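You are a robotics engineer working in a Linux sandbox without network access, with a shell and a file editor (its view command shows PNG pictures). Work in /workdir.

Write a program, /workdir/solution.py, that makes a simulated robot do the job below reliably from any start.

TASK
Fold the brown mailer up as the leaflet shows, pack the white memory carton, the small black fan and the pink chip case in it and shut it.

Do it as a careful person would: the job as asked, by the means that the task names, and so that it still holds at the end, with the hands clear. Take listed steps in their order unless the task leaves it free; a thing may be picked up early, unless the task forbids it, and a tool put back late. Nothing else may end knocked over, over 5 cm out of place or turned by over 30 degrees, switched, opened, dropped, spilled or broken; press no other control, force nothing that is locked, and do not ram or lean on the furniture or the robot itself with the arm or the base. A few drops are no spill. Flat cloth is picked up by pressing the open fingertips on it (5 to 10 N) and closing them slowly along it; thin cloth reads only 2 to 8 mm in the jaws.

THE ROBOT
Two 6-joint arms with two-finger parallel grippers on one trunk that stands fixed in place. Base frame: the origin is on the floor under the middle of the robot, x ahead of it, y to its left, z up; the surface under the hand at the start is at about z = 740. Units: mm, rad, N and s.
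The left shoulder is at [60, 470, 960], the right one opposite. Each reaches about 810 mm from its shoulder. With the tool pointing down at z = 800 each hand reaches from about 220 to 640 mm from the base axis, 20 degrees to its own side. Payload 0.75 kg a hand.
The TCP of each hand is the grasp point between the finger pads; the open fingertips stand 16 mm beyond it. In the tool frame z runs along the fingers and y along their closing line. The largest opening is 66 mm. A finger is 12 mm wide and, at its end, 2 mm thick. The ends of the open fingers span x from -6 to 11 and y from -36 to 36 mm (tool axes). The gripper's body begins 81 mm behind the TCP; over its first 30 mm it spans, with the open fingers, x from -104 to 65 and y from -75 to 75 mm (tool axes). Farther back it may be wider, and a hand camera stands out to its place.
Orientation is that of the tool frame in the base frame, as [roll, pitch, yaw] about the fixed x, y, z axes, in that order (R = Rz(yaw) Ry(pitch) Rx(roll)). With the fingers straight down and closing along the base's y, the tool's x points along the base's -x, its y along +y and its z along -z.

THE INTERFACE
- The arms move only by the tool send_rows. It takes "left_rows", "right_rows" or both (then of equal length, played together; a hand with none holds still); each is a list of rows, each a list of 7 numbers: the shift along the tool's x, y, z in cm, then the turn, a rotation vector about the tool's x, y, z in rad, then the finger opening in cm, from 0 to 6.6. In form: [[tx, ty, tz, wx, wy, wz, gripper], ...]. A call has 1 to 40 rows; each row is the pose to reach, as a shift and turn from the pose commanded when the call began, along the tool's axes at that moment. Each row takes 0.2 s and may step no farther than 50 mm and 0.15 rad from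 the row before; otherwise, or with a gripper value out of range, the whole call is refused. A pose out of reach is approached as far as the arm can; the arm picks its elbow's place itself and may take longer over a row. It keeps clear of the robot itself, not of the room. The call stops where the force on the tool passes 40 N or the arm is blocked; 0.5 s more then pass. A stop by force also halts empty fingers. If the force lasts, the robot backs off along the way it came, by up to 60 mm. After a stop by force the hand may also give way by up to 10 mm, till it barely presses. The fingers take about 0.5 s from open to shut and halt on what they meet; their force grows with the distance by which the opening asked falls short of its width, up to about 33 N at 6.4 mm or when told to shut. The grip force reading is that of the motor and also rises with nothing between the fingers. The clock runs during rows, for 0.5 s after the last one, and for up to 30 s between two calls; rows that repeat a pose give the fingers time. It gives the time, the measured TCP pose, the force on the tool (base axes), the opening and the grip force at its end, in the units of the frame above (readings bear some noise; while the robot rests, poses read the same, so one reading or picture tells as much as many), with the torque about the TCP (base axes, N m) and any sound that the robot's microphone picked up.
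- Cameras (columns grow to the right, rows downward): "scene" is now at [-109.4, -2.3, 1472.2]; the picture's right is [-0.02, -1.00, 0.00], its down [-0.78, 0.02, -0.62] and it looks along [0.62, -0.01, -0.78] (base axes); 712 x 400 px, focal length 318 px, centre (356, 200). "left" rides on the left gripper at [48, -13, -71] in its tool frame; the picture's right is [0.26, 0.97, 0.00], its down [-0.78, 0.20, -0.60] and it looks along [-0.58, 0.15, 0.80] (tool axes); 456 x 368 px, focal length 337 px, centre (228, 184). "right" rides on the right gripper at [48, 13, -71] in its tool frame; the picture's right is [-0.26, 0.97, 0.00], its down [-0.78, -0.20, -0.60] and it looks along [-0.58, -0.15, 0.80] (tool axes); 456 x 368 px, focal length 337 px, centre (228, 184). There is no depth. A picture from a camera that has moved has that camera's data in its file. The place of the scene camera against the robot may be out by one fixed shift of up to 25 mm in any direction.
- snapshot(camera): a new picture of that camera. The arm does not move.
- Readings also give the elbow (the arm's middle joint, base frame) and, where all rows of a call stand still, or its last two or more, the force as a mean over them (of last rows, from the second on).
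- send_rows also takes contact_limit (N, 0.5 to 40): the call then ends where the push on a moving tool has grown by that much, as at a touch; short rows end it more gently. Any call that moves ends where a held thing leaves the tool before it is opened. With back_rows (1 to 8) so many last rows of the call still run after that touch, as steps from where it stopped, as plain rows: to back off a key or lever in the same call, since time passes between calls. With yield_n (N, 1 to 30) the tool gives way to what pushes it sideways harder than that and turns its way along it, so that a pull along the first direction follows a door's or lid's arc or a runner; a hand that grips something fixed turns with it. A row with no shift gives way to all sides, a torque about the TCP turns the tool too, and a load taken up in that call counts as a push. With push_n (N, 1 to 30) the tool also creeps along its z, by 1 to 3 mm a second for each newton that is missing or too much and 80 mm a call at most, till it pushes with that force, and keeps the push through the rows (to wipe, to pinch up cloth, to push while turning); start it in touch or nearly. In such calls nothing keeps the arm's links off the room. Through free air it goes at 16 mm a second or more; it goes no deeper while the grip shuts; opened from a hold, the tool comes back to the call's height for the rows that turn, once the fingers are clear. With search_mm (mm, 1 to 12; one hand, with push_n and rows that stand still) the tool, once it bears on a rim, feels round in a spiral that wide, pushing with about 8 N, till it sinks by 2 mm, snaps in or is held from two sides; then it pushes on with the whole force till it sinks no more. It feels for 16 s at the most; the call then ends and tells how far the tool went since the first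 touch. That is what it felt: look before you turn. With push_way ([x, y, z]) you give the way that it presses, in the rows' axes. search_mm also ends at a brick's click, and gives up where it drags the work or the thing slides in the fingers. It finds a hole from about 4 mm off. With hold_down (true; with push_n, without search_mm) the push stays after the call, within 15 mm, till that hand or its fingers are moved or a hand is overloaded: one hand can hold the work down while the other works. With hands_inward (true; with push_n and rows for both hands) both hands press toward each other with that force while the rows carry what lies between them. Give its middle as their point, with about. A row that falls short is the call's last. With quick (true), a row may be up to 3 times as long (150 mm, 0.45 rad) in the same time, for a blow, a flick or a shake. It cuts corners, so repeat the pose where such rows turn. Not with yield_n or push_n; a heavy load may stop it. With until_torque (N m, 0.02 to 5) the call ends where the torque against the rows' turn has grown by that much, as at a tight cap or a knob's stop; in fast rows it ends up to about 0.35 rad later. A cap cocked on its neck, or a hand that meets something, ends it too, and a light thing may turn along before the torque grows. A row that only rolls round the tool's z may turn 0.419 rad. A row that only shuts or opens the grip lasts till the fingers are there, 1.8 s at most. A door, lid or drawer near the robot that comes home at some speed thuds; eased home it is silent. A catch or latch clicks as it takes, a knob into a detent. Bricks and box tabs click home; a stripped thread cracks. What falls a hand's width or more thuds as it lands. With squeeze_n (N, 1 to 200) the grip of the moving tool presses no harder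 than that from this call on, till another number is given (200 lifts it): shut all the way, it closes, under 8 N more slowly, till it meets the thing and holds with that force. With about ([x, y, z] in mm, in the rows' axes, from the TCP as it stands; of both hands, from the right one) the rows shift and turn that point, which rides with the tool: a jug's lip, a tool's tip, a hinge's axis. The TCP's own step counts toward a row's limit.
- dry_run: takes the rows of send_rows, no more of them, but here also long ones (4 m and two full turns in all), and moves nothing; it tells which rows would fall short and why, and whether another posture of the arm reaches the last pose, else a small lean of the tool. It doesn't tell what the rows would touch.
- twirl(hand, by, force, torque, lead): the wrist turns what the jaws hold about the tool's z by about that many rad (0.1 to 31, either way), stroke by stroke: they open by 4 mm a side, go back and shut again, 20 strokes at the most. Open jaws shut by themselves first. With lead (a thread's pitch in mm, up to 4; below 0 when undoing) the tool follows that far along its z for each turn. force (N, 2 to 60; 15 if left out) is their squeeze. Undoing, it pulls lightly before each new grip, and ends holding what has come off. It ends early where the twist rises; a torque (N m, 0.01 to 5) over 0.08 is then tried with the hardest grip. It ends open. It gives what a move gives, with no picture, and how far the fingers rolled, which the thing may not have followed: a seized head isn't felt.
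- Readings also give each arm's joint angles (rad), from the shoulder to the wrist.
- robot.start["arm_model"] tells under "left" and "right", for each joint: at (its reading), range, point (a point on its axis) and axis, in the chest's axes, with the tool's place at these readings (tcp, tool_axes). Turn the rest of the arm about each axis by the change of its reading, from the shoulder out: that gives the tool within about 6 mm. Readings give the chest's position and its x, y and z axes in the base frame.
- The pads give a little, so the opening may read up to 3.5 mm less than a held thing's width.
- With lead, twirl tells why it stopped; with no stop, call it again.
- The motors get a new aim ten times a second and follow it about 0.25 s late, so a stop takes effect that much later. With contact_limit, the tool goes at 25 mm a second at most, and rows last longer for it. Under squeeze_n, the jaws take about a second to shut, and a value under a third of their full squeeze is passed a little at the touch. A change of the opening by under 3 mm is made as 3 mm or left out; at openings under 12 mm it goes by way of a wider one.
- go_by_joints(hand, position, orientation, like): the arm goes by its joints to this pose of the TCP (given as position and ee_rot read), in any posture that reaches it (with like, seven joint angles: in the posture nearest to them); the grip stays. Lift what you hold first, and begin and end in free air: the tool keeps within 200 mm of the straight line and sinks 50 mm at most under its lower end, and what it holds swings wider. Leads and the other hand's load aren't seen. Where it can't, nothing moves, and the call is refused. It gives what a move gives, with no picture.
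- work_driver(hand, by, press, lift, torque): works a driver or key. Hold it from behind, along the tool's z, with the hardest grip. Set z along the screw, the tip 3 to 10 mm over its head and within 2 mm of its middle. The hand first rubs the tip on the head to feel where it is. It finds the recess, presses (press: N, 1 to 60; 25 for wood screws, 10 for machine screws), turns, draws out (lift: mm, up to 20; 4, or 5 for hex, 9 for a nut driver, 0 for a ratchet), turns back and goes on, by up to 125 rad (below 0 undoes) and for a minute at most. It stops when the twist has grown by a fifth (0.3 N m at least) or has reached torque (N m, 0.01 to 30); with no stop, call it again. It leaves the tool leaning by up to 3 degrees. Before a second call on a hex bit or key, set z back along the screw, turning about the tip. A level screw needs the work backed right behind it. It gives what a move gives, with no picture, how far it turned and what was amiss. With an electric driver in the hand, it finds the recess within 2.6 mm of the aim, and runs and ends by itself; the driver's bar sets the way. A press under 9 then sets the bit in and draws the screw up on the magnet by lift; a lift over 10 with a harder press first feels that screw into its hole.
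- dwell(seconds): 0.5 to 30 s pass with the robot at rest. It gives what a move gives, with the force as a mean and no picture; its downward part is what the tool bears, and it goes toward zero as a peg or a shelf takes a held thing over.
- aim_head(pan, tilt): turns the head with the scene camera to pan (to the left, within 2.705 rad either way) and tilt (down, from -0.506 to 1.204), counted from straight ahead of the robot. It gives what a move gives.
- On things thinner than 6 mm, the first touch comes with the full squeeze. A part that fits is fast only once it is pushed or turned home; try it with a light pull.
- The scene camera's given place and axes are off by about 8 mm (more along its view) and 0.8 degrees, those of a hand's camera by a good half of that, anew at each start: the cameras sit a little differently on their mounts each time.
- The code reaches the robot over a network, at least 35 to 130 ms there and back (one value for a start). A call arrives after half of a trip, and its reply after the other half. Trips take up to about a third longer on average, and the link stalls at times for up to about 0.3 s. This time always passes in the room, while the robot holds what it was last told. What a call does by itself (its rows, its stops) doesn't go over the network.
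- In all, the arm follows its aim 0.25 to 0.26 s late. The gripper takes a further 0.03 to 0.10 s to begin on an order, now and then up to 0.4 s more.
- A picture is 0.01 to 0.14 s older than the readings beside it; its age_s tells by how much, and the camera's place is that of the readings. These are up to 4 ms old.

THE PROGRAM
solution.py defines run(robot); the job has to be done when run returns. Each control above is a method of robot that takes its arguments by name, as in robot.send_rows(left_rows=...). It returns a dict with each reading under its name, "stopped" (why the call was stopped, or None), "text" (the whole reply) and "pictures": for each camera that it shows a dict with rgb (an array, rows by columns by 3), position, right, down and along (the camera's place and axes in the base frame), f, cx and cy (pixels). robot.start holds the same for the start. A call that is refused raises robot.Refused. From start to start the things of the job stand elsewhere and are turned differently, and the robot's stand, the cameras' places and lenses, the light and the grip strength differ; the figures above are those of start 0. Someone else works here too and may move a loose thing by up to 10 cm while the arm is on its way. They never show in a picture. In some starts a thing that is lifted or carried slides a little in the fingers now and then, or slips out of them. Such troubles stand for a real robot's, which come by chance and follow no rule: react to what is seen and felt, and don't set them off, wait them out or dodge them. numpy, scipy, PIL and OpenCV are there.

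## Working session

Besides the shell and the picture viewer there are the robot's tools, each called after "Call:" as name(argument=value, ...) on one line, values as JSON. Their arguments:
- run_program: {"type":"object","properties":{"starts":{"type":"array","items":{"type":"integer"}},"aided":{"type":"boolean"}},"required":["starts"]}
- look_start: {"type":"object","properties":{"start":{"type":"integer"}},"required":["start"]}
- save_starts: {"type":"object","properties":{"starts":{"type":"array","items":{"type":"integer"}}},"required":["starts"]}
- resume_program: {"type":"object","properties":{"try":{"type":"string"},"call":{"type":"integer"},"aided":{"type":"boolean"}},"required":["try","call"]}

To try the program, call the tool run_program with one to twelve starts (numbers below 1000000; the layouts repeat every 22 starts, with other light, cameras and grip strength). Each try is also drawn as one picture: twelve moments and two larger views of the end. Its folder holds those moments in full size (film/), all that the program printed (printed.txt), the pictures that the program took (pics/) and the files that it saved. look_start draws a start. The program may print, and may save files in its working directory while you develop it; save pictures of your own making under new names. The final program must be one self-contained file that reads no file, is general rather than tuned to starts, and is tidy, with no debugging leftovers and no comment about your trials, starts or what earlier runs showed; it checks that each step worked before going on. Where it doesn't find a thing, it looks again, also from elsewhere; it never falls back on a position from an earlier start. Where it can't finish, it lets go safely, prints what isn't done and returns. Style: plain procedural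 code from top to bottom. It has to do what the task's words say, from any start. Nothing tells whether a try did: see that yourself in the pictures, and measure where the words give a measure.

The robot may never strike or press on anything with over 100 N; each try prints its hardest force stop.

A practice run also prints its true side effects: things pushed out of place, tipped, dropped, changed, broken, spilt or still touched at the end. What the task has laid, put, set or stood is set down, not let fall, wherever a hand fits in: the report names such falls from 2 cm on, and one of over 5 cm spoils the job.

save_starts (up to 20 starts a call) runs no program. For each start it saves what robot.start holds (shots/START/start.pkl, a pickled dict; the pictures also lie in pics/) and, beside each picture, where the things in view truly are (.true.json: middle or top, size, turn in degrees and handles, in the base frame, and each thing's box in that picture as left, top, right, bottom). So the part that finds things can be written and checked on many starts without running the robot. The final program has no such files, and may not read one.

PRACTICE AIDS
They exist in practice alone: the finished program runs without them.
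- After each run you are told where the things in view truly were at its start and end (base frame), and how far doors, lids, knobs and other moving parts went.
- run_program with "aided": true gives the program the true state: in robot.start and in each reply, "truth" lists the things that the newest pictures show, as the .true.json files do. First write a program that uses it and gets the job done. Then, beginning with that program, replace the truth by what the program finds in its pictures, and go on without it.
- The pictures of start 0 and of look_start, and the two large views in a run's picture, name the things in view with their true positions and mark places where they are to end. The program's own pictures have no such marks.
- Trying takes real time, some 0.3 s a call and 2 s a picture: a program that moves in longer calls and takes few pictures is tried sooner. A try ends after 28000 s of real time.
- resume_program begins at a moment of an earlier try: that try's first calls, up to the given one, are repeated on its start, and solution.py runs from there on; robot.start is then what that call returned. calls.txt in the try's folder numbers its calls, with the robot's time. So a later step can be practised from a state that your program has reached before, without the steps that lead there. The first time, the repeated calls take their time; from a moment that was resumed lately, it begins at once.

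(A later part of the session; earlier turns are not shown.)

Call:
run_program(starts=[0], aided=true)

```text
start 0: the program ran to its end; ended at 13 s after 10 calls; force stops 0; side effects: none; picture: runs/002_start0/film.png
truly, at the start (base frame, mm): brown mailer middle [340.0, 214.0, 741.0], turned -112.0 degrees; white memory carton middle [370.0, -131.0, 756.0], turned -86.0 degrees; brown mailer inside top [343.0, 213.0, 743.0], turned -112.0 degrees; small black fan middle [285.0, -136.0, 756.0], turned -82.0 degrees; pink chip case middle [451.0, -126.0, 756.0], turned -91.0 degrees; brown mailer back wall middle [423.0, 180.0, 741.0], turned to -0.0 degrees (shut 90.0, open 0.0); order board middle [370.0, -131.0, 744.0], turned -86.0 degrees; brown mailer right inner wall middle [264.0, 30.0, 741.0], turned to 0.0 degrees (shut 90.0, open 0.0); brown mailer front wall middle [256.0, 248.0, 741.0], turned to 0.0 degrees (shut 90.0, open 0.0); brown mailer right wall top middle [277.0, 62.0, 741.0], turned to 0.0 degrees (shut 90.0, open 0.0); brown mailer left outer wall middle [389.0, 335.0, 741.0], turned to -0.0 degrees (shut 90.0, open 0.0); brown mailer right outer wall middle [290.0, 94.0, 741.0], turned to -0.0 degrees (shut 90.0, open 0.0); brown mailer left back ear middle [468.0, 293.0, 741.0], turned to 0.0 degrees (shut 90.0, open 0.0); brown mailer right back ear middle [376.0, 69.0, 741.0], turned to 0.0 degrees (shut 90.0, open 0.0); brown mailer left front ear middle [303.0, 360.0, 741.0], turned to -0.0 degrees (shut 90.0, open 0.0); brown mailer lid middle [506.0, 147.0, 741.0], turned to -0.0 degrees (shut 90.0, open 0.0)
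truly, at the end (base frame, mm): brown mailer middle [340.0, 214.0, 741.0], turned -112.0 degrees; white memory carton middle [370.0, -131.0, 756.0], turned -86.0 degrees; brown mailer inside top [343.0, 213.0, 743.0], turned -112.0 degrees; small black fan middle [285.0, -136.0, 756.0], turned -82.0 degrees; pink chip case middle [451.0, -126.0, 756.0], turned -91.0 degrees; brown mailer back wall middle [423.0, 180.0, 741.0], turned to -0.0 degrees (shut 90.0, open 0.0); brown mailer left back ear middle [468.0, 293.0, 741.0], turned to 0.0 degrees (shut 90.0, open 0.0); brown mailer lid middle [506.0, 147.0, 741.0], turned to -0.0 degrees (shut 90.0, open 0.0); brown mailer left outer wall middle [389.0, 335.0, 741.0], turned to -0.0 degrees (shut 90.0, open 0.0); brown mailer right back ear middle [376.0, 69.0, 741.0], turned to 0.0 degrees (shut 90.0, open 0.0); brown mailer front wall middle [256.0, 248.0, 741.0], turned to 0.0 degrees (shut 90.0, open 0.0); brown mailer right outer wall middle [290.0, 94.0, 741.0], turned to -0.0 degrees (shut 90.0, open 0.0); brown mailer left wall top middle [402.0, 367.0, 741.0], turned to 0.0 degrees (shut 90.0, open 0.0); brown mailer right lid wing middle [465.0, 44.0, 741.0], turned to 0.0 degrees (shut 90.0, open 0.0); brown mailer left front ear middle [303.0, 360.0, 741.0], turned to -0.0 degrees (shut 90.0, open 0.0); brown mailer right wall top middle [277.0, 62.0, 741.0], turned to 0.0 degrees (shut 90.0, open 0.0)
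truly, parts that move: brown mailer back wall turns from 90 (shut) to 0 (open) degrees: -0 at the start, -0 to -0 on the way, -0 at the end; brown mailer right inner wall turns from 90 (shut) to 0 (open) degrees: 0 at the start, 0 to 0 on the way, 0 at the end; brown mailer front wall turns from 90 (shut) to 0 (open) degrees: 0 at the start, 0 to 0 on the way, 0 at the end; brown mailer right wall top turns from 90 (shut) to 0 (open) degrees: 0 at the start, 0 to 0 on the way, 0 at the end; brown mailer left outer wall turns from 90 (shut) to 0 (open) degrees: -0 at the start, -0 to -0 on the way, -0 at the end; brown mailer right outer wall turns from 90 (shut) to 0 (open) degrees: -0 at the start, -0 to -0 on the way, -0 at the end; brown mailer left back ear turns from 90 (shut) to 0 (open) degrees: 0 at the start, 0 to 0 on the way, 0 at the end; brown mailer right back ear turns from 90 (shut) to 0 (open) degrees: 0 at the start, 0 to 0 on the way, 0 at the end
85.0, -136.0, 756.0], 'size': [50.0, 50.0, 16.0], 'yaw': -82.0, 'tilt': 0, 'foot_top_z': [748.0, 764.0]}, {'name': 'pink chip case', 'centre': [451.0, -126.0, 756.0], 'size': [62.0, 42.0, 16.0], 'yaw': -91.0, 'tilt': 0, 'foot_top_z': [748.0, 764.0]}, {'name': 'brown mailer back wall', 'centre': [423.0, 180.0, 741.0], 'moves': 'turns', 'axis': [-0.38, -0.93, 0.0], 'pivot': [394.0, 192.0, 741.0], 'now': -0.0, 'shut_open': [90.0, 0.0]}, {'name': 'brown mailer left back ear', 'centre': [468.0, 293.0, 741.0], 'handles': [[472.0, 314.0, 741.0]], 'moves': 'turns', 'axis': [0.93, -0.38, 0.0], 'pivot': [460.0, 268.0, 741.0], 'now': 0.0, 'shut_open': [90.0, 0.0]}, {'name': 'brown mailer lid', 'centre': [506.0, 147.0, 741.0], 'moves': 'turns', 'axis': [-0.38, -0.93, 0.0], 'pivot': [453.0, 168.0, 741.0], 'now': -0.0, 'shut_open':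 [90.0, 0.0]}, {'name': 'brown mailer left outer wall', 'centre': [389.0, 335.0, 741.0], 'moves': 'turns', 'axis': [0.93, -0.38, 0.0], 'pivot': [377.0, 305.0, 741.0], 'now': -0.0, 'shut_open': [90.0, 0.0]}, {'name': 'brown mailer right back ear', 'centre': [376.0, 69.0, 741.0], 'handles': [[365.0, 51.0, 741.0]], 'moves': 'turns', 'axis': [-0.93, 0.38, 0.0], 'pivot': [388.0, 92.0, 741.0], 'now': 0.0, 'shut_open': [90.0, 0.0]}, {'name': 'brown mailer front wall', 'centre': [256.0, 248.0, 741.0], 'moves': 'turns', 'axis': [0.38, 0.93, 0.0], 'pivot': [285.0, 237.0, 741.0], 'now': 0.0, 'shut_open': [90.0, 0.0]}, {'name': 'brown mailer left lid wing', 'centre': [548.0, 249.0, 741.0], 'handles': [[568.0, 265.0, 741.0]], 'moves': 'turns', 'axis': [0.93, -0.38, 0.0], 'pivot': [537.0, 228.0, 741.0], 'now': 0.0, 'shut_open': [90.0, 0.0]}, {'name': 'brown mailer right outer wall', 'centre': [290.0, 94.0, 741.0], 'moves': 'turns', 'axis': [-0.93, 0.38, 0.0], 'pivot': [302.0, 123.0, 741.0], 'now': -0.0, 'shut_open': [90.0, 0.0]}, {'name': 'brown mailer left wall top', 'centre': [402.0, 367.0, 741.0], 'moves': 'turns', 'axis': [0.93, -0.38, 0.0], 'pivot': [400.0, 364.0, 741.0], 'now': 0.0, 'shut_open': [90.0, 0.0]}, {'name': 'brown mailer right lid wing', 'centre': [465.0, 44.0, 741.0], 'handles': [[467.0, 19.0, 741.0]], 'moves': 'turns', 'axis': [-0.93, 0.38, 0.0], 'pivot': [471.0, 67.0, 741.0], 'now': 0.0, 'shut_open': [90.0, 0.0]}, {'name': 'brown mailer left front ear', 'centre': [303.0, 360.0, 741.0], 'handles': [[314.0, 378.0, 741.0]], 'moves': 'turns', 'axis': [0.93, -0.38, 0.0], 'pivot': [291.0, 337.0, 741.0], 'now': -0.0, 'shut_open': [90.0, 0.0]}]
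```

```bash
cd /workdir; ls -R runs/002_start0; cat runs/002_start0/calls.txt; cut -c1-400 runs/002_start0/printed.txt | head -90
```

```text
runs/002_start0:
calls.txt
film
film.png
pics
printed.txt
solution.py

runs/002_start0/film:
00_0s.png
01_0s.png
02_6s.png
03_6s.png
04_6s.png
05_11s.png
06_11s.png
07_11s.png
08_11s.png
09_11s.png
10_13s.png
11_13s.png

runs/002_start0/pics:
000_left.json
000_left.png
000_right.json
000_right.png
000_scene.json
000_scene.png
004_left.json
004_left.png
006_left.json
006_left.png
009_left.json
009_left.png
010_scene.json
010_scene.png
012_left.json
012_left.png
1 3.0 s send_rows
2 5.7 s send_rows
3 5.7 s snapshot
4 7.6 s send_rows
5 7.7 s snapshot
6 11.1 s send_rows
7 11.2 s snapshot
8 11.3 s snapshot
9 13.1 s send_rows
10 13.2 s snapshot
['Refused', '__class__', '__delattr__', '__dict__', '__dir__', '__doc__', '__eq__', '__firstlineno__', '__format__', '__ge__', '__getattr__', '__getattribute__', '__getstate__', '__gt__', '__hash__', '__init__', '__init_subclass__', '__le__', '__lt__', '__module__', '__ne__', '__new__', '__reduce__', '__reduce_ex__', '__repr__', '__setattr__', '__sizeof__', '__static_attributes__', '__str__', '__s
GO right [350, -350, 1050] [3.14159265 0.         3.14159265]
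t: 3.0
left_position: [360.4, 212.9, 1036.4]
left_ee_rot: [3.13, -0.005, 3.14]
left_force: [-1.5, 0.9, -1.1]
left_mean force: [-0.68, 1.14, -0.73]
left_moment: [-0.06, 0.0, -0.05]
left_gripper_width: 66.0
left_grasp_force: 0.1
left_joint angles: [0.71, 0.131, 0.0, 1.485, -0.005, 1.538, 0.707]
left_elbow: [134.1, 405.9, 1250.1]
right_position: [349.8, -350.7, 1045.7]
right_ee_rot: [3.138, -0.016, 3.14]
right_force: [6.4, 4.3, 2.8]
right_mean force: [7.71, 3.22, 2.81]
right_moment: [-0.09, 0.11, -0.01]
right_gripper_width: 66.0
right_grasp_force: 0.0
right_joint angles: [0.386, -0.141, 0.0, 1.778, 0.01, 1.518, 0.384]
right_elbow: [74.9, -464.1, 1264.9]
right joints allow a turn about the tool's z of: [2.618, -3.316]
chest position: [0.1, 0.1, 960.0]
chest axes: [[1.0, 0.0, 0.0], [0.0, 1.0, 0.0], [0.0, 0.0, 1.0]]
head pan, tilt: [-0.023, 0.901]
dict_keys(['stopped', 'text', 't', 'left_position', 'left_ee_rot', 'left_force', 'left_mean force', 'left_moment', 'left_gripper_width', 'left_grasp_force', 'left_joint angles', 'left_elbow', 'right_position', 'right_ee_rot', 'right_force', 'right_mean force', 'right_moment', 'right_gripper_width', 'right_grasp_force', 'right_joint angles', 'right_elbow', "right joints allow a turn about the tool'
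GO left [520, 100, 950] [3.14159265 0.61086524 2.87979327]
t: 5.7
left_position: [517.3, 103.0, 952.0]
left_ee_rot: [-3.14, 0.602, 2.882]
left_force: [-7.0, 7.4, 0.1]
left_mean force: [-6.6, 6.66, -0.39]
left_moment: [0.04, 0.16, 0.04]
left_gripper_width: 66.0
left_grasp_force: 0.1
left_joint angles: [0.77, 0.497, 0.0, 1.339, -0.391, 0.805, 0.709]
left_elbow: [200.2, 334.0, 1195.0]
right_position: [349.6, -351.1, 1045.6]
right_ee_rot: [3.138, -0.016, 3.14]
right_force: [5.2, 3.4, 0.9]
right_mean force: [5.6, 3.09, 1.91]
right_moment: [-0.08, 0.08, -0.03]
right_gripper_width: 66.0
right_grasp_force: 0.2
right_joint angles: [0.384, -0.143, 0.0, 1.78, 0.01, 1.517, 0.384]
right_elbow: [74.9, -464.1, 1264.9]
left joints allow a turn about the tool's z of: [3.665, -2.269]
chest position: [0.1, 0.1, 960.0]
chest axes: [[1.0, 0.0, 0.0], [0.0, 1.0, 0.0], [0.0, 0.0, 1.0]]
head pan, tilt: [-0.023, 0.901]
dict_keys(['stopped', 'text', 't', 'left_position', 'left_ee_rot', 'left_force', 'left_mean force', 'left_moment', 'left_gripper_width', 'left_grasp_force', 'left_joint angles', 'left_elbow', 'right_position', 'right_ee_rot', 'right_force', 'right_mean force', 'right_moment', 'right_gripper_width', 'right_grasp_force', 'right_joint angles', 'right_elbow', "left joints allow a turn about the tool's
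GO left [600, 60, 930] [3.14159265 0.78539816 2.70526034]
t: 7.6
left_position: [598.7, 61.1, 933.4]
left_ee_rot: [3.135, 0.78, 2.702]
left_force: [-9.4, 7.8, 0.1]
left_mean force: [-9.14, 7.14, -0.05]
left_moment: [0.17, 0.13, 0.07]
left_gripper_width: 66.0
left_grasp_force: 0.0
left_joint angles: [0.705, 0.745, 0.0, 1.044, -0.335, 0.62, 0.468]
left_elbow: [248.0, 310.2, 1140.0]
right_position: [349.5, -351.2, 1045.6]
right_ee_rot: [3.136, -0.016, 3.14]
right_force: [4.8, 3.1, 1.0]
right_mean force: [4.9, 2.88, 0.89]
right_moment: [-0.05, 0.05, -0.03]
right_gripper_width: 66.0
right_grasp_force: 0.1
right_joint angles: [0.384, -0.143, 0.0, 1.782, 0.01, 1.517, 0.384]
right_elbow: [74.9, -464.1, 1264.9]
left joints allow a turn about the tool's z of: [3.491, -2.618]
chest position: [0.1, 0.1, 960.0]
chest axes: [[1.0, 0.0, 0.0], [0.0, 1.0, 0.0], [0.0, 0.0, 1.0]]
head pan, tilt: [-0.023, 0.901]
dict_keys(['stopped', 'text', 't', 'left_position', 'left_ee_rot', 'left_force', 'left_mean force', 'left_moment', 'left_gripper_width', 'left_grasp_force', 'left_joint angles', 'left_elbow', 'right_position', 'right_ee_rot', 'right_force', 'right_mean force', 'right_moment', 'right_gripper_width', 'right_grasp_force', 'right_joint angles', 'right_elbow', "left joints allow a turn about the tool's
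GO left [300, 210, 900] [ 3.14159265 -0.61086524  2.75762022]
t: 11.1
left_position: [300.7, 209.8, 891.4]
left_ee_rot: [3.135, -0.625, 2.759]
left_force: [7.5, -6.7, -2.8]
left_mean force: [6.99, -6.16, -2.77]
left_moment: [-0.02, -0.14, 0.02]
left_gripper_width: 0.0
left_grasp_force: 22.7
left_joint angles: [0.719, 0.508, 0.0, 1.546, 0.188, 1.684, 0.298]
left_elbow: [209.2, 339.9, 1193.0]
right_position: [349.2, -351.4, 1045.8]
right_ee_rot: [3.136, -0.014, 3.14]
right_force: [5.7, 2.0, 0.3]
```

View /workdir/runs/002_start0/film.png

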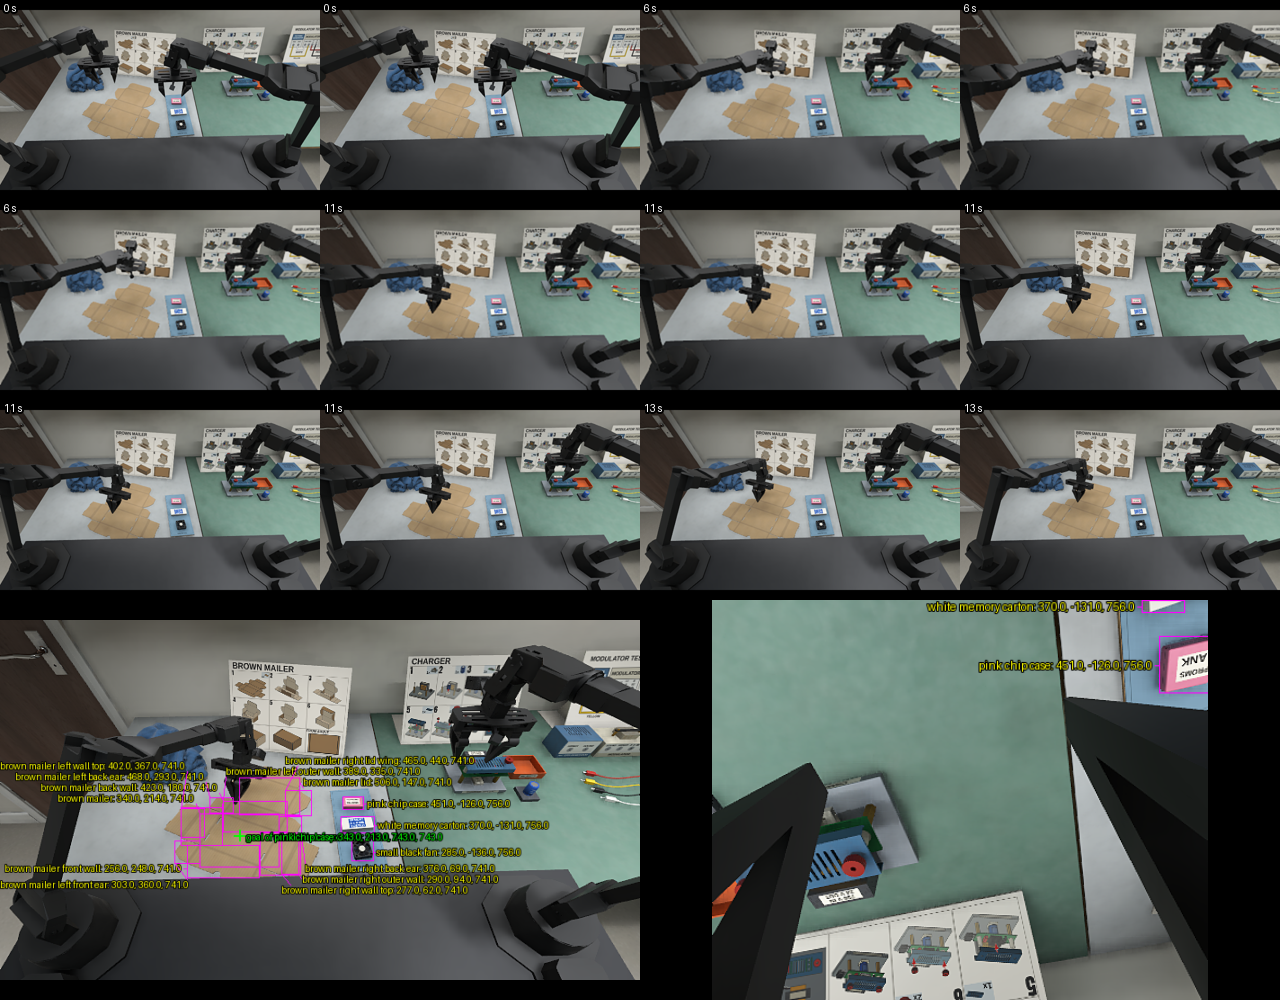

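```bash
cd /workdir; python3 -c "
import cv2,numpy as np
d='runs/002_start0/pics/'
ims=[cv2.resize(cv2.imread(d+f'{n}_left.png')[::-1,::-1],None,fx=1.7,fy=1.7,interpolation=cv2.INTER_CUBIC) for n in ['004','006','009','012']]
cv2.imwrite('tmp/a.png',np.vstack([np.hstack(ims[:2]),np.hstack(ims[2:])]))
"
```

```text
(no output)
```

View /workdir/tmp/a.png

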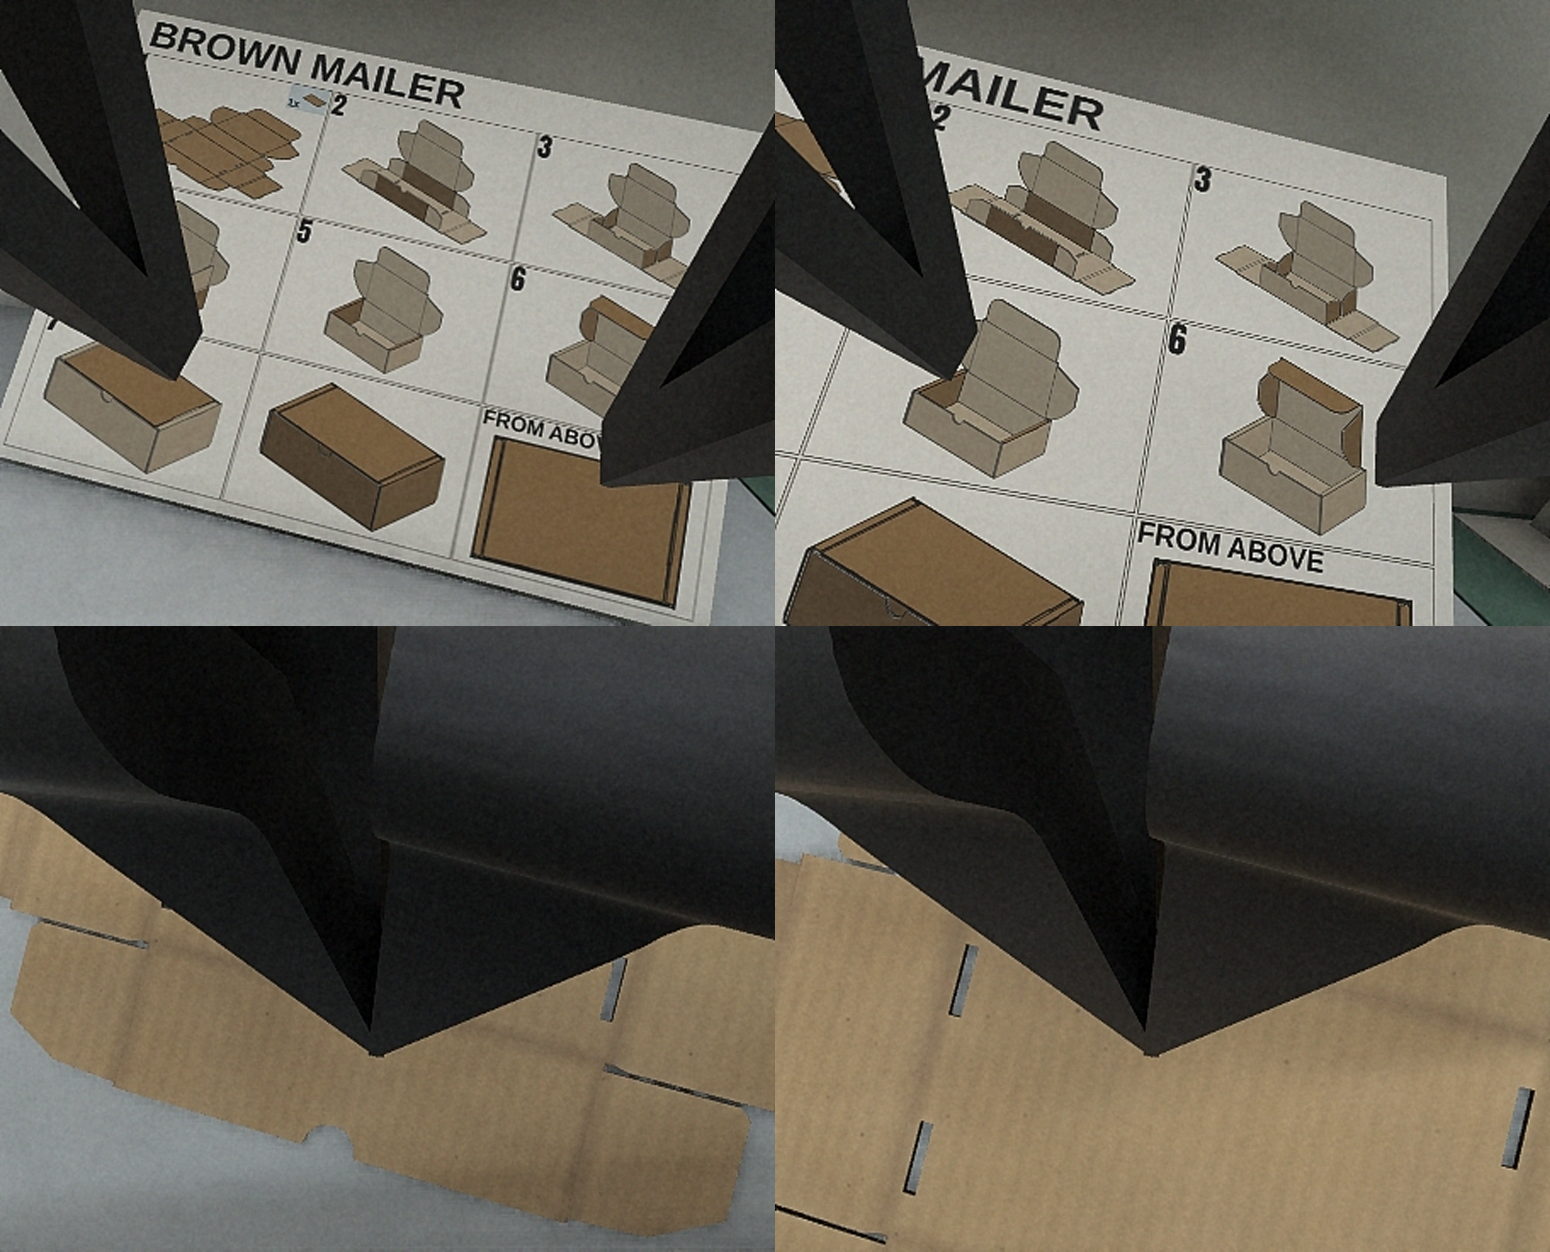

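```bash
cd /workdir; mkdir -p dev; cat > dev/lib0.py <<'EOF'
import numpy as np, cv2, pickle, time
from scipy.spatial.transform import Rotation as Ro
np.set_printoptions(precision=2,suppress=True,linewidth=200)
HANDS=('left','right')
def unit(v):
    v=np.array(v,float); return v/np.linalg.norm(v)
def rot(axis,deg): return Ro.from_rotvec(unit(axis)*np.radians(deg)).as_matrix()
def T(R,p):
    M=np.eye(4); M[:3,:3]=R; M[:3,3]=p; return M
def inv(M): return T(M[:3,:3].T,-M[:3,:3].T@M[:3,3])
def tf(M,p): return np.asarray(p,float)@M[:3,:3].T+M[:3,3]
def reading(r,h): return T(Ro.from_euler('xyz',r[h+'_ee_rot']).as_matrix(),r[h+'_position'])
def frame(z,y=None,x=None):
    z=unit(z)
    if y is not None:
        x=unit(np.cross(y,z))
    else:
        x=unit(np.array(x,float)-z*np.dot(x,z))
    return np.c_[x,np.cross(z,x),z]
J=[0,1,3,4,5,6]
def rodr(w):
    return cv2.Rodrigues(np.asarray(w,float))[0]
class Kin:
    def __init__(s,start,h):
        m=start['arm_model'][h]
        s.at=np.array(m['at'])[J]; s.rng=np.array(m['range'])[J]
        s.pt=np.array(m['point'])[J]+[0,0,960]; s.ax=np.array([unit(m['axis'][j]) for j in J])
        U,_,V=np.linalg.svd(np.array(m['tool_axes']).T)
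        s.M=T(U@V,np.array(m['tcp'])+[0,0,960])
    def fk(s,q,full=False):
        A=np.eye(4); P=[];X=[]
        for i in range(6):
            P.append(tf(A,s.pt[i])); X.append(A[:3,:3]@s.ax[i])
            R=rodr(s.ax[i]*(q[i]-s.at[i])); A=A@T(R,s.pt[i]-R@s.pt[i])
        M=A@s.M
        return (M,np.array(P),np.array(X)) if full else M
    def jac(s,q):
        M,P,X=s.fk(q,True)
        return M,np.vstack([np.cross(X,M[:3,3]-P).T,X.T])
    def ik(s,G,q=None,it=60):
        q=np.array(s.at if q is None else q,float)
        for _ in range(it):
            M,Jc=s.jac(q); Jc[3:]*=200
            e=np.r_[G[:3,3]-M[:3,3],200*Ro.from_matrix(G[:3,:3]@M[:3,:3].T).as_rotvec()]
            if np.linalg.norm(e)<0.05: break
            d=np.linalg.solve(Jc.T@Jc+25*np.eye(6),Jc.T@e)
            d*=min(1,0.3/np.abs(d).max())
            q=np.clip(q+d,s.rng[:,0]+0.03,s.rng[:,1]-0.03)
        return q,np.linalg.norm(e)
def camT(p):
    U,_,V=np.linalg.svd(np.c_[p['right'],p['down'],p['along']])
    return T(U@V,p['position'])
class Bot:
    def __init__(s,robot):
        s.robot=robot; s.r=robot.start
        s.cmd={h:reading(s.r,h) for h in HANDS}; s.g={h:s.r[h+'_gripper_width']/10 for h in HANDS}
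        s.log=[]; s.n=0
    def rec(s,tag,r):
        s.r=r; s.n+=1
        d={k:v for k,v in r.items()}
        s.log.append((tag,{h:s.cmd[h].copy() for h in HANDS},d))
        if r.get('stopped'): print('STOPPED',tag,r['stopped'])
        return r
    def save(s): pickle.dump(s.log,open('log.pkl','wb'))
    def path(s,h,goals,step,astep):
        out=[];A=s.cmd[h]
        for G in goals:
            d=G[:3,3]-A[:3,3]; w=Ro.from_matrix(A[:3,:3].T@G[:3,:3]).as_rotvec()
            n=int(max(np.linalg.norm(d)/step,np.linalg.norm(w)/astep)-1e-6)+1
            out+=[T(A[:3,:3]@rodr(w*(i+1)/n),A[:3,3]+d*(i+1)/n) for i in range(n)]; A=G
        return out
    def go(s,step=30,astep=0.12,rest=1,tag='',gl=None,gr=None,opt={},**goals):
        for h,g in (('left',gl),('right',gr)):
            if g is not None:
                s.g[h]=g; goals.setdefault(h,s.cmd[h])
        P={h:s.path(h,G if isinstance(G,list) else [G],step,astep) for h,G in goals.items()}
        n=max(map(len,P.values()))+rest
        for h in P: P[h]+=[P[h][-1]]*(n-len(P[h]))
        for i in range(0,n,40):
            rows={}
            for h in P:
                I=inv(s.cmd[h]); rows[h+'_rows']=[[float(x) for x in np.r_[(I@M)[:3,3]/10,Ro.from_matrix((I@M)[:3,:3]).as_rotvec(),s.g[h]]] for M in P[h][i:i+40]]
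            r=s.robot.send_rows(**rows,**opt)
            for h in P: s.cmd[h]=P[h][i:i+40][-1]
            s.rec(tag,r)
            if r['stopped']: break
        return r
    def snap(s,c,tag=''):
        return s.rec('snap '+c+' '+tag,s.robot.snapshot(camera=c))['pictures'][c]
    def show(s,h,tag=''):
        M=reading(s.r,h); C=s.cmd[h]
        print(s.n,tag,h,'t',s.r['t'],'pos',M[:3,3],'off',M[:3,3]-C[:3,3],np.degrees(Ro.from_matrix(M[:3,:3]@C[:3,:3].T).as_rotvec()),'F',s.r.get(h+'_mean force',s.r[h+'_force']),'w',s.r[h+'_gripper_width'])
def true_box(truth):
    D={t['name']:t for t in truth}; m=D['brown mailer']; a=np.radians(m['yaw']+90)
    return T(rot([0,0,1],np.degrees(a)),[m['centre'][0],m['centre'][1],740])
def angles(truth):
    return {t['name'][13:]:t['now'] for t in truth if 'now' in t and t['name'].startswith('brown')}
CAM={'left':T(frame([-0.58,0.15,0.80],x=[0.26,0.97,0]),[48,-13,-71]),'right':T(frame([-0.58,-0.15,0.80],x=[-0.26,0.97,0]),[48,13,-71])}
EOF
cat > dev/e1.py <<'EOF'
def run(robot):
    b=Bot(robot); K={h:Kin(robot.start,h) for h in HANDS}
    B=true_box(robot.start['truth'])
    D=np.diag([-1.,1,-1])
    # right camera looks along +y at the left gripper
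    C=T(frame([0,1,0],x=[-1,0,0]),[330,-70,1010])
    G=C@inv(CAM['right']); print(G,K['right'].ik(G))
    b.go(left=T(D,[330,200,960]),right=T(D,[300,-200,1030]))
    b.go(right=G)
    for yaw,g in ((0,0),(-45,0),(-90,0),(-90,6.6),(-135,6.6)):
        b.go(left=T(rot([0,0,1],yaw)@D,[330,170,960]),gl=g,rest=3); b.snap('right'); b.show('left')
    b.go(right=T(D,[300,-250,1030]),left=T(D,[330,200,960]))
    for (u,v,z,yaw,pit) in [(-40,0,200,0,20),(-80,130,150,0,25),(-80,-130,150,0,25),(40,130,150,0,25),(40,-130,150,0,25),(170,70,160,0,20),(170,-70,160,0,20),(240,0,140,0,10),(0,150,130,60,30),(0,-150,130,-90,30),(0,0,260,-60,30),(0,0,260,0,20)]:
        G=B@T(rot([0,0,1],yaw)@rot([0,1,0],pit)@D,[u,v,z]); q,e=K['left'].ik(G); print(q,e)
        if e>1: continue
        b.go(left=G,rest=2); b.snap('left'); b.show('left')
    b.save()
EOF
cat dev/lib0.py dev/e1.py > solution.py
```

```text
(no output)
```

Call:
run_program(starts=[0], aided=true)

```text
start 0: the program crashed; ended at 8 s after 4 calls; force stops 0; side effects: none; picture: runs/003_start0/film.png
truly, at the start (base frame, mm): brown mailer middle [340.0, 214.0, 741.0], turned -112.0 degrees; white memory carton middle [370.0, -131.0, 756.0], turned -86.0 degrees; brown mailer inside top [343.0, 213.0, 743.0], turned -112.0 degrees; small black fan middle [285.0, -136.0, 756.0], turned -82.0 degrees; pink chip case middle [451.0, -126.0, 756.0], turned -91.0 degrees; brown mailer back wall middle [423.0, 180.0, 741.0], turned to -0.0 degrees (shut 90.0, open 0.0); order board middle [370.0, -131.0, 744.0], turned -86.0 degrees; brown mailer right inner wall middle [264.0, 30.0, 741.0], turned to 0.0 degrees (shut 90.0, open 0.0); brown mailer front wall middle [256.0, 248.0, 741.0],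 turned to 0.0 degrees (shut 90.0, open 0.0); brown mailer right wall top middle [277.0, 62.0, 741.0], turned to 0.0 degrees (shut 90.0, open 0.0); brown mailer left outer wall middle [389.0, 335.0, 741.0], turned to -0.0 degrees (shut 90.0, open 0.0); brown mailer right outer wall middle [290.0, 94.0, 741.0], turned to -0.0 degrees (shut 90.0, open 0.0); brown mailer left back ear middle [468.0, 293.0, 741.0], turned to 0.0 degrees (shut 90.0, open 0.0); brown mailer right back ear middle [376.0, 69.0, 741.0], turned to 0.0 degrees (shut 90.0, open 0.0); brown mailer left front ear middle [303.0, 360.0, 741.0], turned to -0.0 degrees (shut 90.0, open 0.0); brown mailer lid middle [506.0, 147.0, 741.0], turned to -0.0 degrees (shut 90.0, open 0.0)
truly, at the end (base frame, mm): brown mailer middle [340.0, 214.0, 741.0], turned -112.0 degrees; white memory carton middle [370.0, -131.0, 756.0], turned -86.0 degrees; brown mailer inside top [343.0, 213.0, 743.0], turned -112.0 degrees; small black fan middle [285.0, -136.0, 756.0], turned -82.0 degrees; pink chip case middle [451.0, -126.0, 756.0], turned -91.0 degrees; brown mailer right outer wall middle [290.0, 94.0, 741.0], turned to -0.0 degrees (shut 90.0, open 0.0); brown mailer back wall middle [423.0, 180.0, 741.0], turned to -0.0 degrees (shut 90.0, open 0.0); brown mailer front wall middle [256.0, 248.0, 741.0], turned to 0.0 degrees (shut 90.0, open 0.0); brown mailer right back ear middle [376.0, 69.0, 741.0], turned to 0.0 degrees (shut 90.0, open 0.0); brown mailer right wall top middle [277.0, 62.0, 741.0], turned to 0.0 degrees (shut 90.0, open 0.0); brown mailer right front ear middle [211.0, 136.0, 741.0], turned to -0.0 degrees (shut 90.0, open 0.0); brown mailer right inner wall middle [264.0, 30.0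, 741.0], turned to 0.0 degrees (shut 90.0, open 0.0); brown mailer left outer wall middle [389.0, 335.0, 741.0], turned to -0.0 degrees (shut 90.0, open 0.0); brown mailer lid middle [506.0, 147.0, 741.0], turned to -0.0 degrees (shut 90.0, open 0.0); brown mailer right lid wing middle [465.0, 44.0, 741.0], turned to 0.0 degrees (shut 90.0, open 0.0); brown mailer left back ear middle [468.0, 293.0, 741.0], turned to 0.0 degrees (shut 90.0, open 0.0)
truly, parts that move: brown mailer back wall turns from 90 (shut) to 0 (open) degrees: -0 at the start, -0 to -0 on the way, -0 at the end; brown mailer right inner wall turns from 90 (shut) to 0 (open) degrees: 0 at the start, 0 to 0 on the way, 0 at the end; brown mailer front wall turns from 90 (shut) to 0 (open) degrees: 0 at the start, 0 to 0 on the way, 0 at the end; brown mailer right wall top turns from 90 (shut) to 0 (open) degrees: 0 at the start, 0 to 0 on the way, 0 at the end; brown mailer left outer wall turns from 90 (shut) to 0 (open) degrees: -0 at the start, -0 to -0 on the way, -0 at the end; brown mailer right outer wall turns from 90 (shut) to 0 (open) degrees: -0 at the start, -0 to -0 on the way, -0 at the end; brown mailer left back ear turns from 90 (shut) to 0 (open) degrees: 0 at the start, 0 to 0 on the way, 0 at the end; brown mailer right back ear turns from 90 (shut) to 0 (open) degrees: 0 at the start, 0 to 0 on the way, 0 at the end
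[[   0.26   -0.97    0.    330.59]
 [  -0.58   -0.15    0.8    16.64]
 [  -0.77   -0.21   -0.6  1007.25]
 [   0.      0.      0.      1.  ]] (array([ 0.88,  0.29,  1.64,  0.97,  0.66, -1.57]), np.float64(0.00015857259143790586))
Traceback (most recent call last):
  File "solution.py", line 109, in run
    b.go(left=T(rot([0,0,1],yaw)@D,[330,170,960]),gl=g,rest=3); b.snap('right'); b.show('left')
                                                                                 ~~~~~~^^^^^^^^
  File "solution.py", line 91, in show
    M=reading(s.r,h); C=s.cmd[h]
  File "solution.py", line 12, in reading
    def reading(r,h): return T(Ro.from_euler('xyz',r[h+'_ee_rot']).as_matrix(),r[h+'_position'])
                                                   ~^^^^^^^^^^^^^
KeyError: 'left_ee_rot'
```

```bash
cd /workdir; sed -i "s/        s.r=r; s.n+=1/        s.n+=1\n        if 'left_position' in r: s.r=r/" dev/lib0.py; cat dev/lib0.py dev/e1.py > solution.py
```

```text
(no output)
```

Call:
run_program(starts=[0], aided=true)

```text
start 0: the program ran to its end; ended at 50 s after 31 calls; force stops 0; side effects: none; picture: runs/004_start0/film.png
truly, at the start (base frame, mm): brown mailer middle [340.0, 214.0, 741.0], turned -112.0 degrees; white memory carton middle [370.0, -131.0, 756.0], turned -86.0 degrees; brown mailer inside top [343.0, 213.0, 743.0], turned -112.0 degrees; small black fan middle [285.0, -136.0, 756.0], turned -82.0 degrees; pink chip case middle [451.0, -126.0, 756.0], turned -91.0 degrees; brown mailer back wall middle [423.0, 180.0, 741.0], turned to -0.0 degrees (shut 90.0, open 0.0); order board middle [370.0, -131.0, 744.0], turned -86.0 degrees; brown mailer right inner wall middle [264.0, 30.0, 741.0], turned to 0.0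 degrees (shut 90.0, open 0.0); brown mailer front wall middle [256.0, 248.0, 741.0], turned to 0.0 degrees (shut 90.0, open 0.0); brown mailer right wall top middle [277.0, 62.0, 741.0], turned to 0.0 degrees (shut 90.0, open 0.0); brown mailer left outer wall middle [389.0, 335.0, 741.0], turned to -0.0 degrees (shut 90.0, open 0.0); brown mailer right outer wall middle [290.0, 94.0, 741.0], turned to -0.0 degrees (shut 90.0, open 0.0); brown mailer left back ear middle [468.0, 293.0, 741.0], turned to 0.0 degrees (shut 90.0, open 0.0); brown mailer right back ear middle [376.0, 69.0, 741.0], turned to 0.0 degrees (shut 90.0, open 0.0); brown mailer left front ear middle [303.0, 360.0, 741.0], turned to -0.0 degrees (shut 90.0, open 0.0); brown mailer lid middle [506.0, 147.0, 741.0], turned to -0.0 degrees (shut 90.0, open 0.0)
truly, at the end (base frame, mm): brown mailer middle [340.0, 214.0, 741.0], turned -112.0 degrees; white memory carton middle [370.0, -131.0, 756.0], turned -86.0 degrees; brown mailer inside top [343.0, 213.0, 743.0], turned -112.0 degrees; small black fan middle [285.0, -136.0, 756.0], turned -82.0 degrees; pink chip case middle [451.0, -126.0, 756.0], turned -91.0 degrees; brown mailer back wall middle [423.0, 180.0, 741.0], turned to -0.0 degrees (shut 90.0, open 0.0); brown mailer front wall middle [256.0, 248.0, 741.0], turned to 0.0 degrees (shut 90.0, open 0.0); brown mailer right outer wall middle [290.0, 94.0, 741.0], turned to -0.0 degrees (shut 90.0, open 0.0); brown mailer left outer wall middle [389.0, 335.0, 741.0], turned to -0.0 degrees (shut 90.0, open 0.0); brown mailer right back ear middle [376.0, 69.0, 741.0], turned to 0.0 degrees (shut 90.0, open 0.0); brown mailer right front ear middle [211.0, 136.0, 741.0], turned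 to -0.0 degrees (shut 90.0, open 0.0); brown mailer left back ear middle [468.0, 293.0, 741.0], turned to 0.0 degrees (shut 90.0, open 0.0); brown mailer left front ear middle [303.0, 360.0, 741.0], turned to -0.0 degrees (shut 90.0, open 0.0); brown mailer right wall top middle [277.0, 62.0, 741.0], turned to 0.0 degrees (shut 90.0, open 0.0); brown mailer left wall top middle [402.0, 367.0, 741.0], turned to 0.0 degrees (shut 90.0, open 0.0); brown mailer lid middle [506.0, 147.0, 741.0], turned to -0.0 degrees (shut 90.0, open 0.0)
truly, parts that move: brown mailer back wall turns from 90 (shut) to 0 (open) degrees: -0 at the start, -0 to -0 on the way, -0 at the end; brown mailer right inner wall turns from 90 (shut) to 0 (open) degrees: 0 at the start, 0 to 0 on the way, 0 at the end; brown mailer front wall turns from 90 (shut) to 0 (open) degrees: 0 at the start, 0 to 0 on the way, 0 at the end; brown mailer right wall top turns from 90 (shut) to 0 (open) degrees: 0 at the start, 0 to 0 on the way, 0 at the end; brown mailer left outer wall turns from 90 (shut) to 0 (open) degrees: -0 at the start, -0 to -0 on the way, -0 at the end; brown mailer right outer wall turns from 90 (shut) to 0 (open) degrees: -0 at the start, -0 to -0 on the way, -0 at the end; brown mailer left back ear turns from 90 (shut) to 0 (open) degrees: 0 at the start, 0 to 0 on the way, 0 at the end; brown mailer right back ear turns from 90 (shut) to 0 (open) degrees: 0 at the start, 0 to 0 on the way, 0 at the end
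[[   0.26   -0.97    0.    330.59]
 [  -0.58   -0.15    0.8    16.64]
 [  -0.77   -0.21   -0.6  1007.25]
 [   0.      0.      0.      1.  ]] (array([ 0.88,  0.29,  1.64,  0.97,  0.66, -1.57]), np.float64(0.00015857259143790586))
4  left t 7.5 pos [330.8 170.1 963.9] off [0.8 0.1 3.9] [-0.09 -0.17  0.09] F [-5.09, 5.71, -2.14] w 0.0
6  left t 10.2 pos [330.8 169.8 963.6] off [ 0.8 -0.2  3.6] [-0.1  -0.23  0.22] F [-0.42, 0.75, 1.31] w 0.0
8  left t 12.9 pos [330.8 169.7 963.3] off [ 0.8 -0.3  3.3] [-0.11 -0.21  0.01] F [-0.47, 0.38, 1.45] w 0.0
10  left t 14.9 pos [330.8 169.7 963.2] off [ 0.8 -0.3  3.2] [-0.11 -0.21  0.01] F [-0.82, 0.98, 0.48] w 66.0
12  left t 17.6 pos [331.6 169.6 962.8] off [ 1.6 -0.4  2.8] [-0.1  -0.43  0.32] F [1.2, -1.45, 2.18] w 66.0
[0.72 0.23 1.72 0.11 1.53 0.31] 0.005675421433770337
15  left t 24.6 pos [303.5 228.5 942.3] off [ 0.59 -0.48  2.3 ] [-0.27 -0.76  0.07] F [-5.52, 4.59, -1.02] w 66.0
[0.39 0.19 2.   0.   1.39 0.  ] 0.019255964326384063
17  left t 26.7 pos [312.7 363.5 887.7] off [-1.82 -1.   -2.3 ] [ 0.17  0.9  -0.23] F [7.27, -3.27, -1.71] w 66.0
[1.01 0.43 1.62 0.25 1.46 0.55] 0.00012002558470032268
19  left t 29.6 pos [218.1 124.1 889.2] off [ 0.97  0.67 -0.8 ] [-0.04 -0.74 -0.32] F [-4.18, 6.62, -0.04] w 66.0
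[0.39 0.53 1.44 0.   1.61 0.  ] 0.016309843882598134
21  left t 32.8 pos [423.9 318.1 896.1] off [-1.89 -1.45  6.1 ] [-0.53 -0.11 -0.  ] F [-8.27, 3.23, -0.25] w 66.0
[0.88 0.78 0.99 0.21 1.75 0.5 ] 0.005706545577137329
23  left t 35.7 pos [329.   82.7 893.7] off [0.61 4.22 3.7 ] [-0.14 -0.4  -0.16] F [-7.67, 8.79, -0.9] w 66.0
[0.49 1.1  0.32 0.04 2.06 0.12] 21.106887148580697
[0.71 1.05 0.36 0.11 2.01 0.35] 36.94560922558647
[0.59 1.05 0.37 0.03 1.81 0.21] 51.690395956283496
[0.13 0.4  1.77 0.37 1.37 0.64] 0.0017920020739815232
25  left t 38.9 pos [396.1 353.2 861.8] off [-0.09  0.12 -8.2 ] [-0.34  1.29 -0.4 ] F [7.85, -1.04, -2.59] w 66.0
[ 1.21  0.71  1.22 -0.35  1.61 -0.69] 0.005855052819417998
27  left t 44.4 pos [285.7  74.5 871.4] off [ 1.89 -0.42  1.4 ] [ 0.02 -0.47  0.34] F [-2.77, 7.81, 1.46] w 66.0
[ 0.88  0.37  1.35 -0.28  1.87 -0.57] 0.000846691530316389
29  left t 47.0 pos [338.9 210.  991.4] off [-1.1 -4.  -8.6] [ 1.18  0.83 -0.43] F [4.9, -5.49, -1.51] w 66.0
[0.69 0.3  1.4  0.1  1.77 0.31] 0.00424823132851426
31  left t 50.0 pos [342.8 211.7 992.1] off [ 2.8 -2.3 -7.9] [ 1.06  0.8  -0.69] F [8.4, -7.09, 1.52] w 66.0
```

```bash
cd /workdir; cat > dev/mont.py <<'EOF'
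import cv2,numpy as np,sys,glob
# usage: mont.py run cam scale cols [names...]
run=sorted(glob.glob(f'/workdir/runs/{sys.argv[1]}*'))[0]; cam=sys.argv[2]; sc=float(sys.argv[3]); cols=int(sys.argv[4])
fs=sorted(glob.glob(f'{run}/pics/*_{cam}.png'))[1:]
if len(sys.argv)>5: fs=eval('fs['+sys.argv[5]+']') if ':' in sys.argv[5] else [fs[int(i)] for i in sys.argv[5].split(',')]
ims=[]
for f in fs:
    im=cv2.imread(f)
    if 'scene' in f:
        x0,y0,x1,y1=map(int,(sys.argv[6] if len(sys.argv)>6 else '150,80,450,320').split(',')); im=im[y0:y1,x0:x1]
    else: im=im[::-1,::-1]
    im=(255*(im/255.)**0.7).astype(np.uint8)
    im=cv2.resize(im,None,fx=sc,fy=sc,interpolation=cv2.INTER_CUBIC if sc>1 else cv2.INTER_AREA)
    cv2.putText(im,f.split('/')[-1][:-4],(4,14),0,0.5,(0,255,255),1); ims.append(im)
H=max(i.shape[0] for i in ims);W=max(i.shape[1] for i in ims)
ims=[np.pad(i,((0,H-i.shape[0]),(0,W-i.shape[1]),(0,0))) for i in ims]
while len(ims)%cols: ims.append(np.zeros_like(ims[0]))
cv2.imwrite('/workdir/tmp/a.png',np.vstack([np.hstack(ims[i:i+cols]) for i in range(0,len(ims),cols)]))
EOF
python3 dev/mont.py 004 right 1.1 3; cp tmp/a.png tmp/b.png; python3 dev/mont.py 004 left 1 3
```

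```text
(no output)
```

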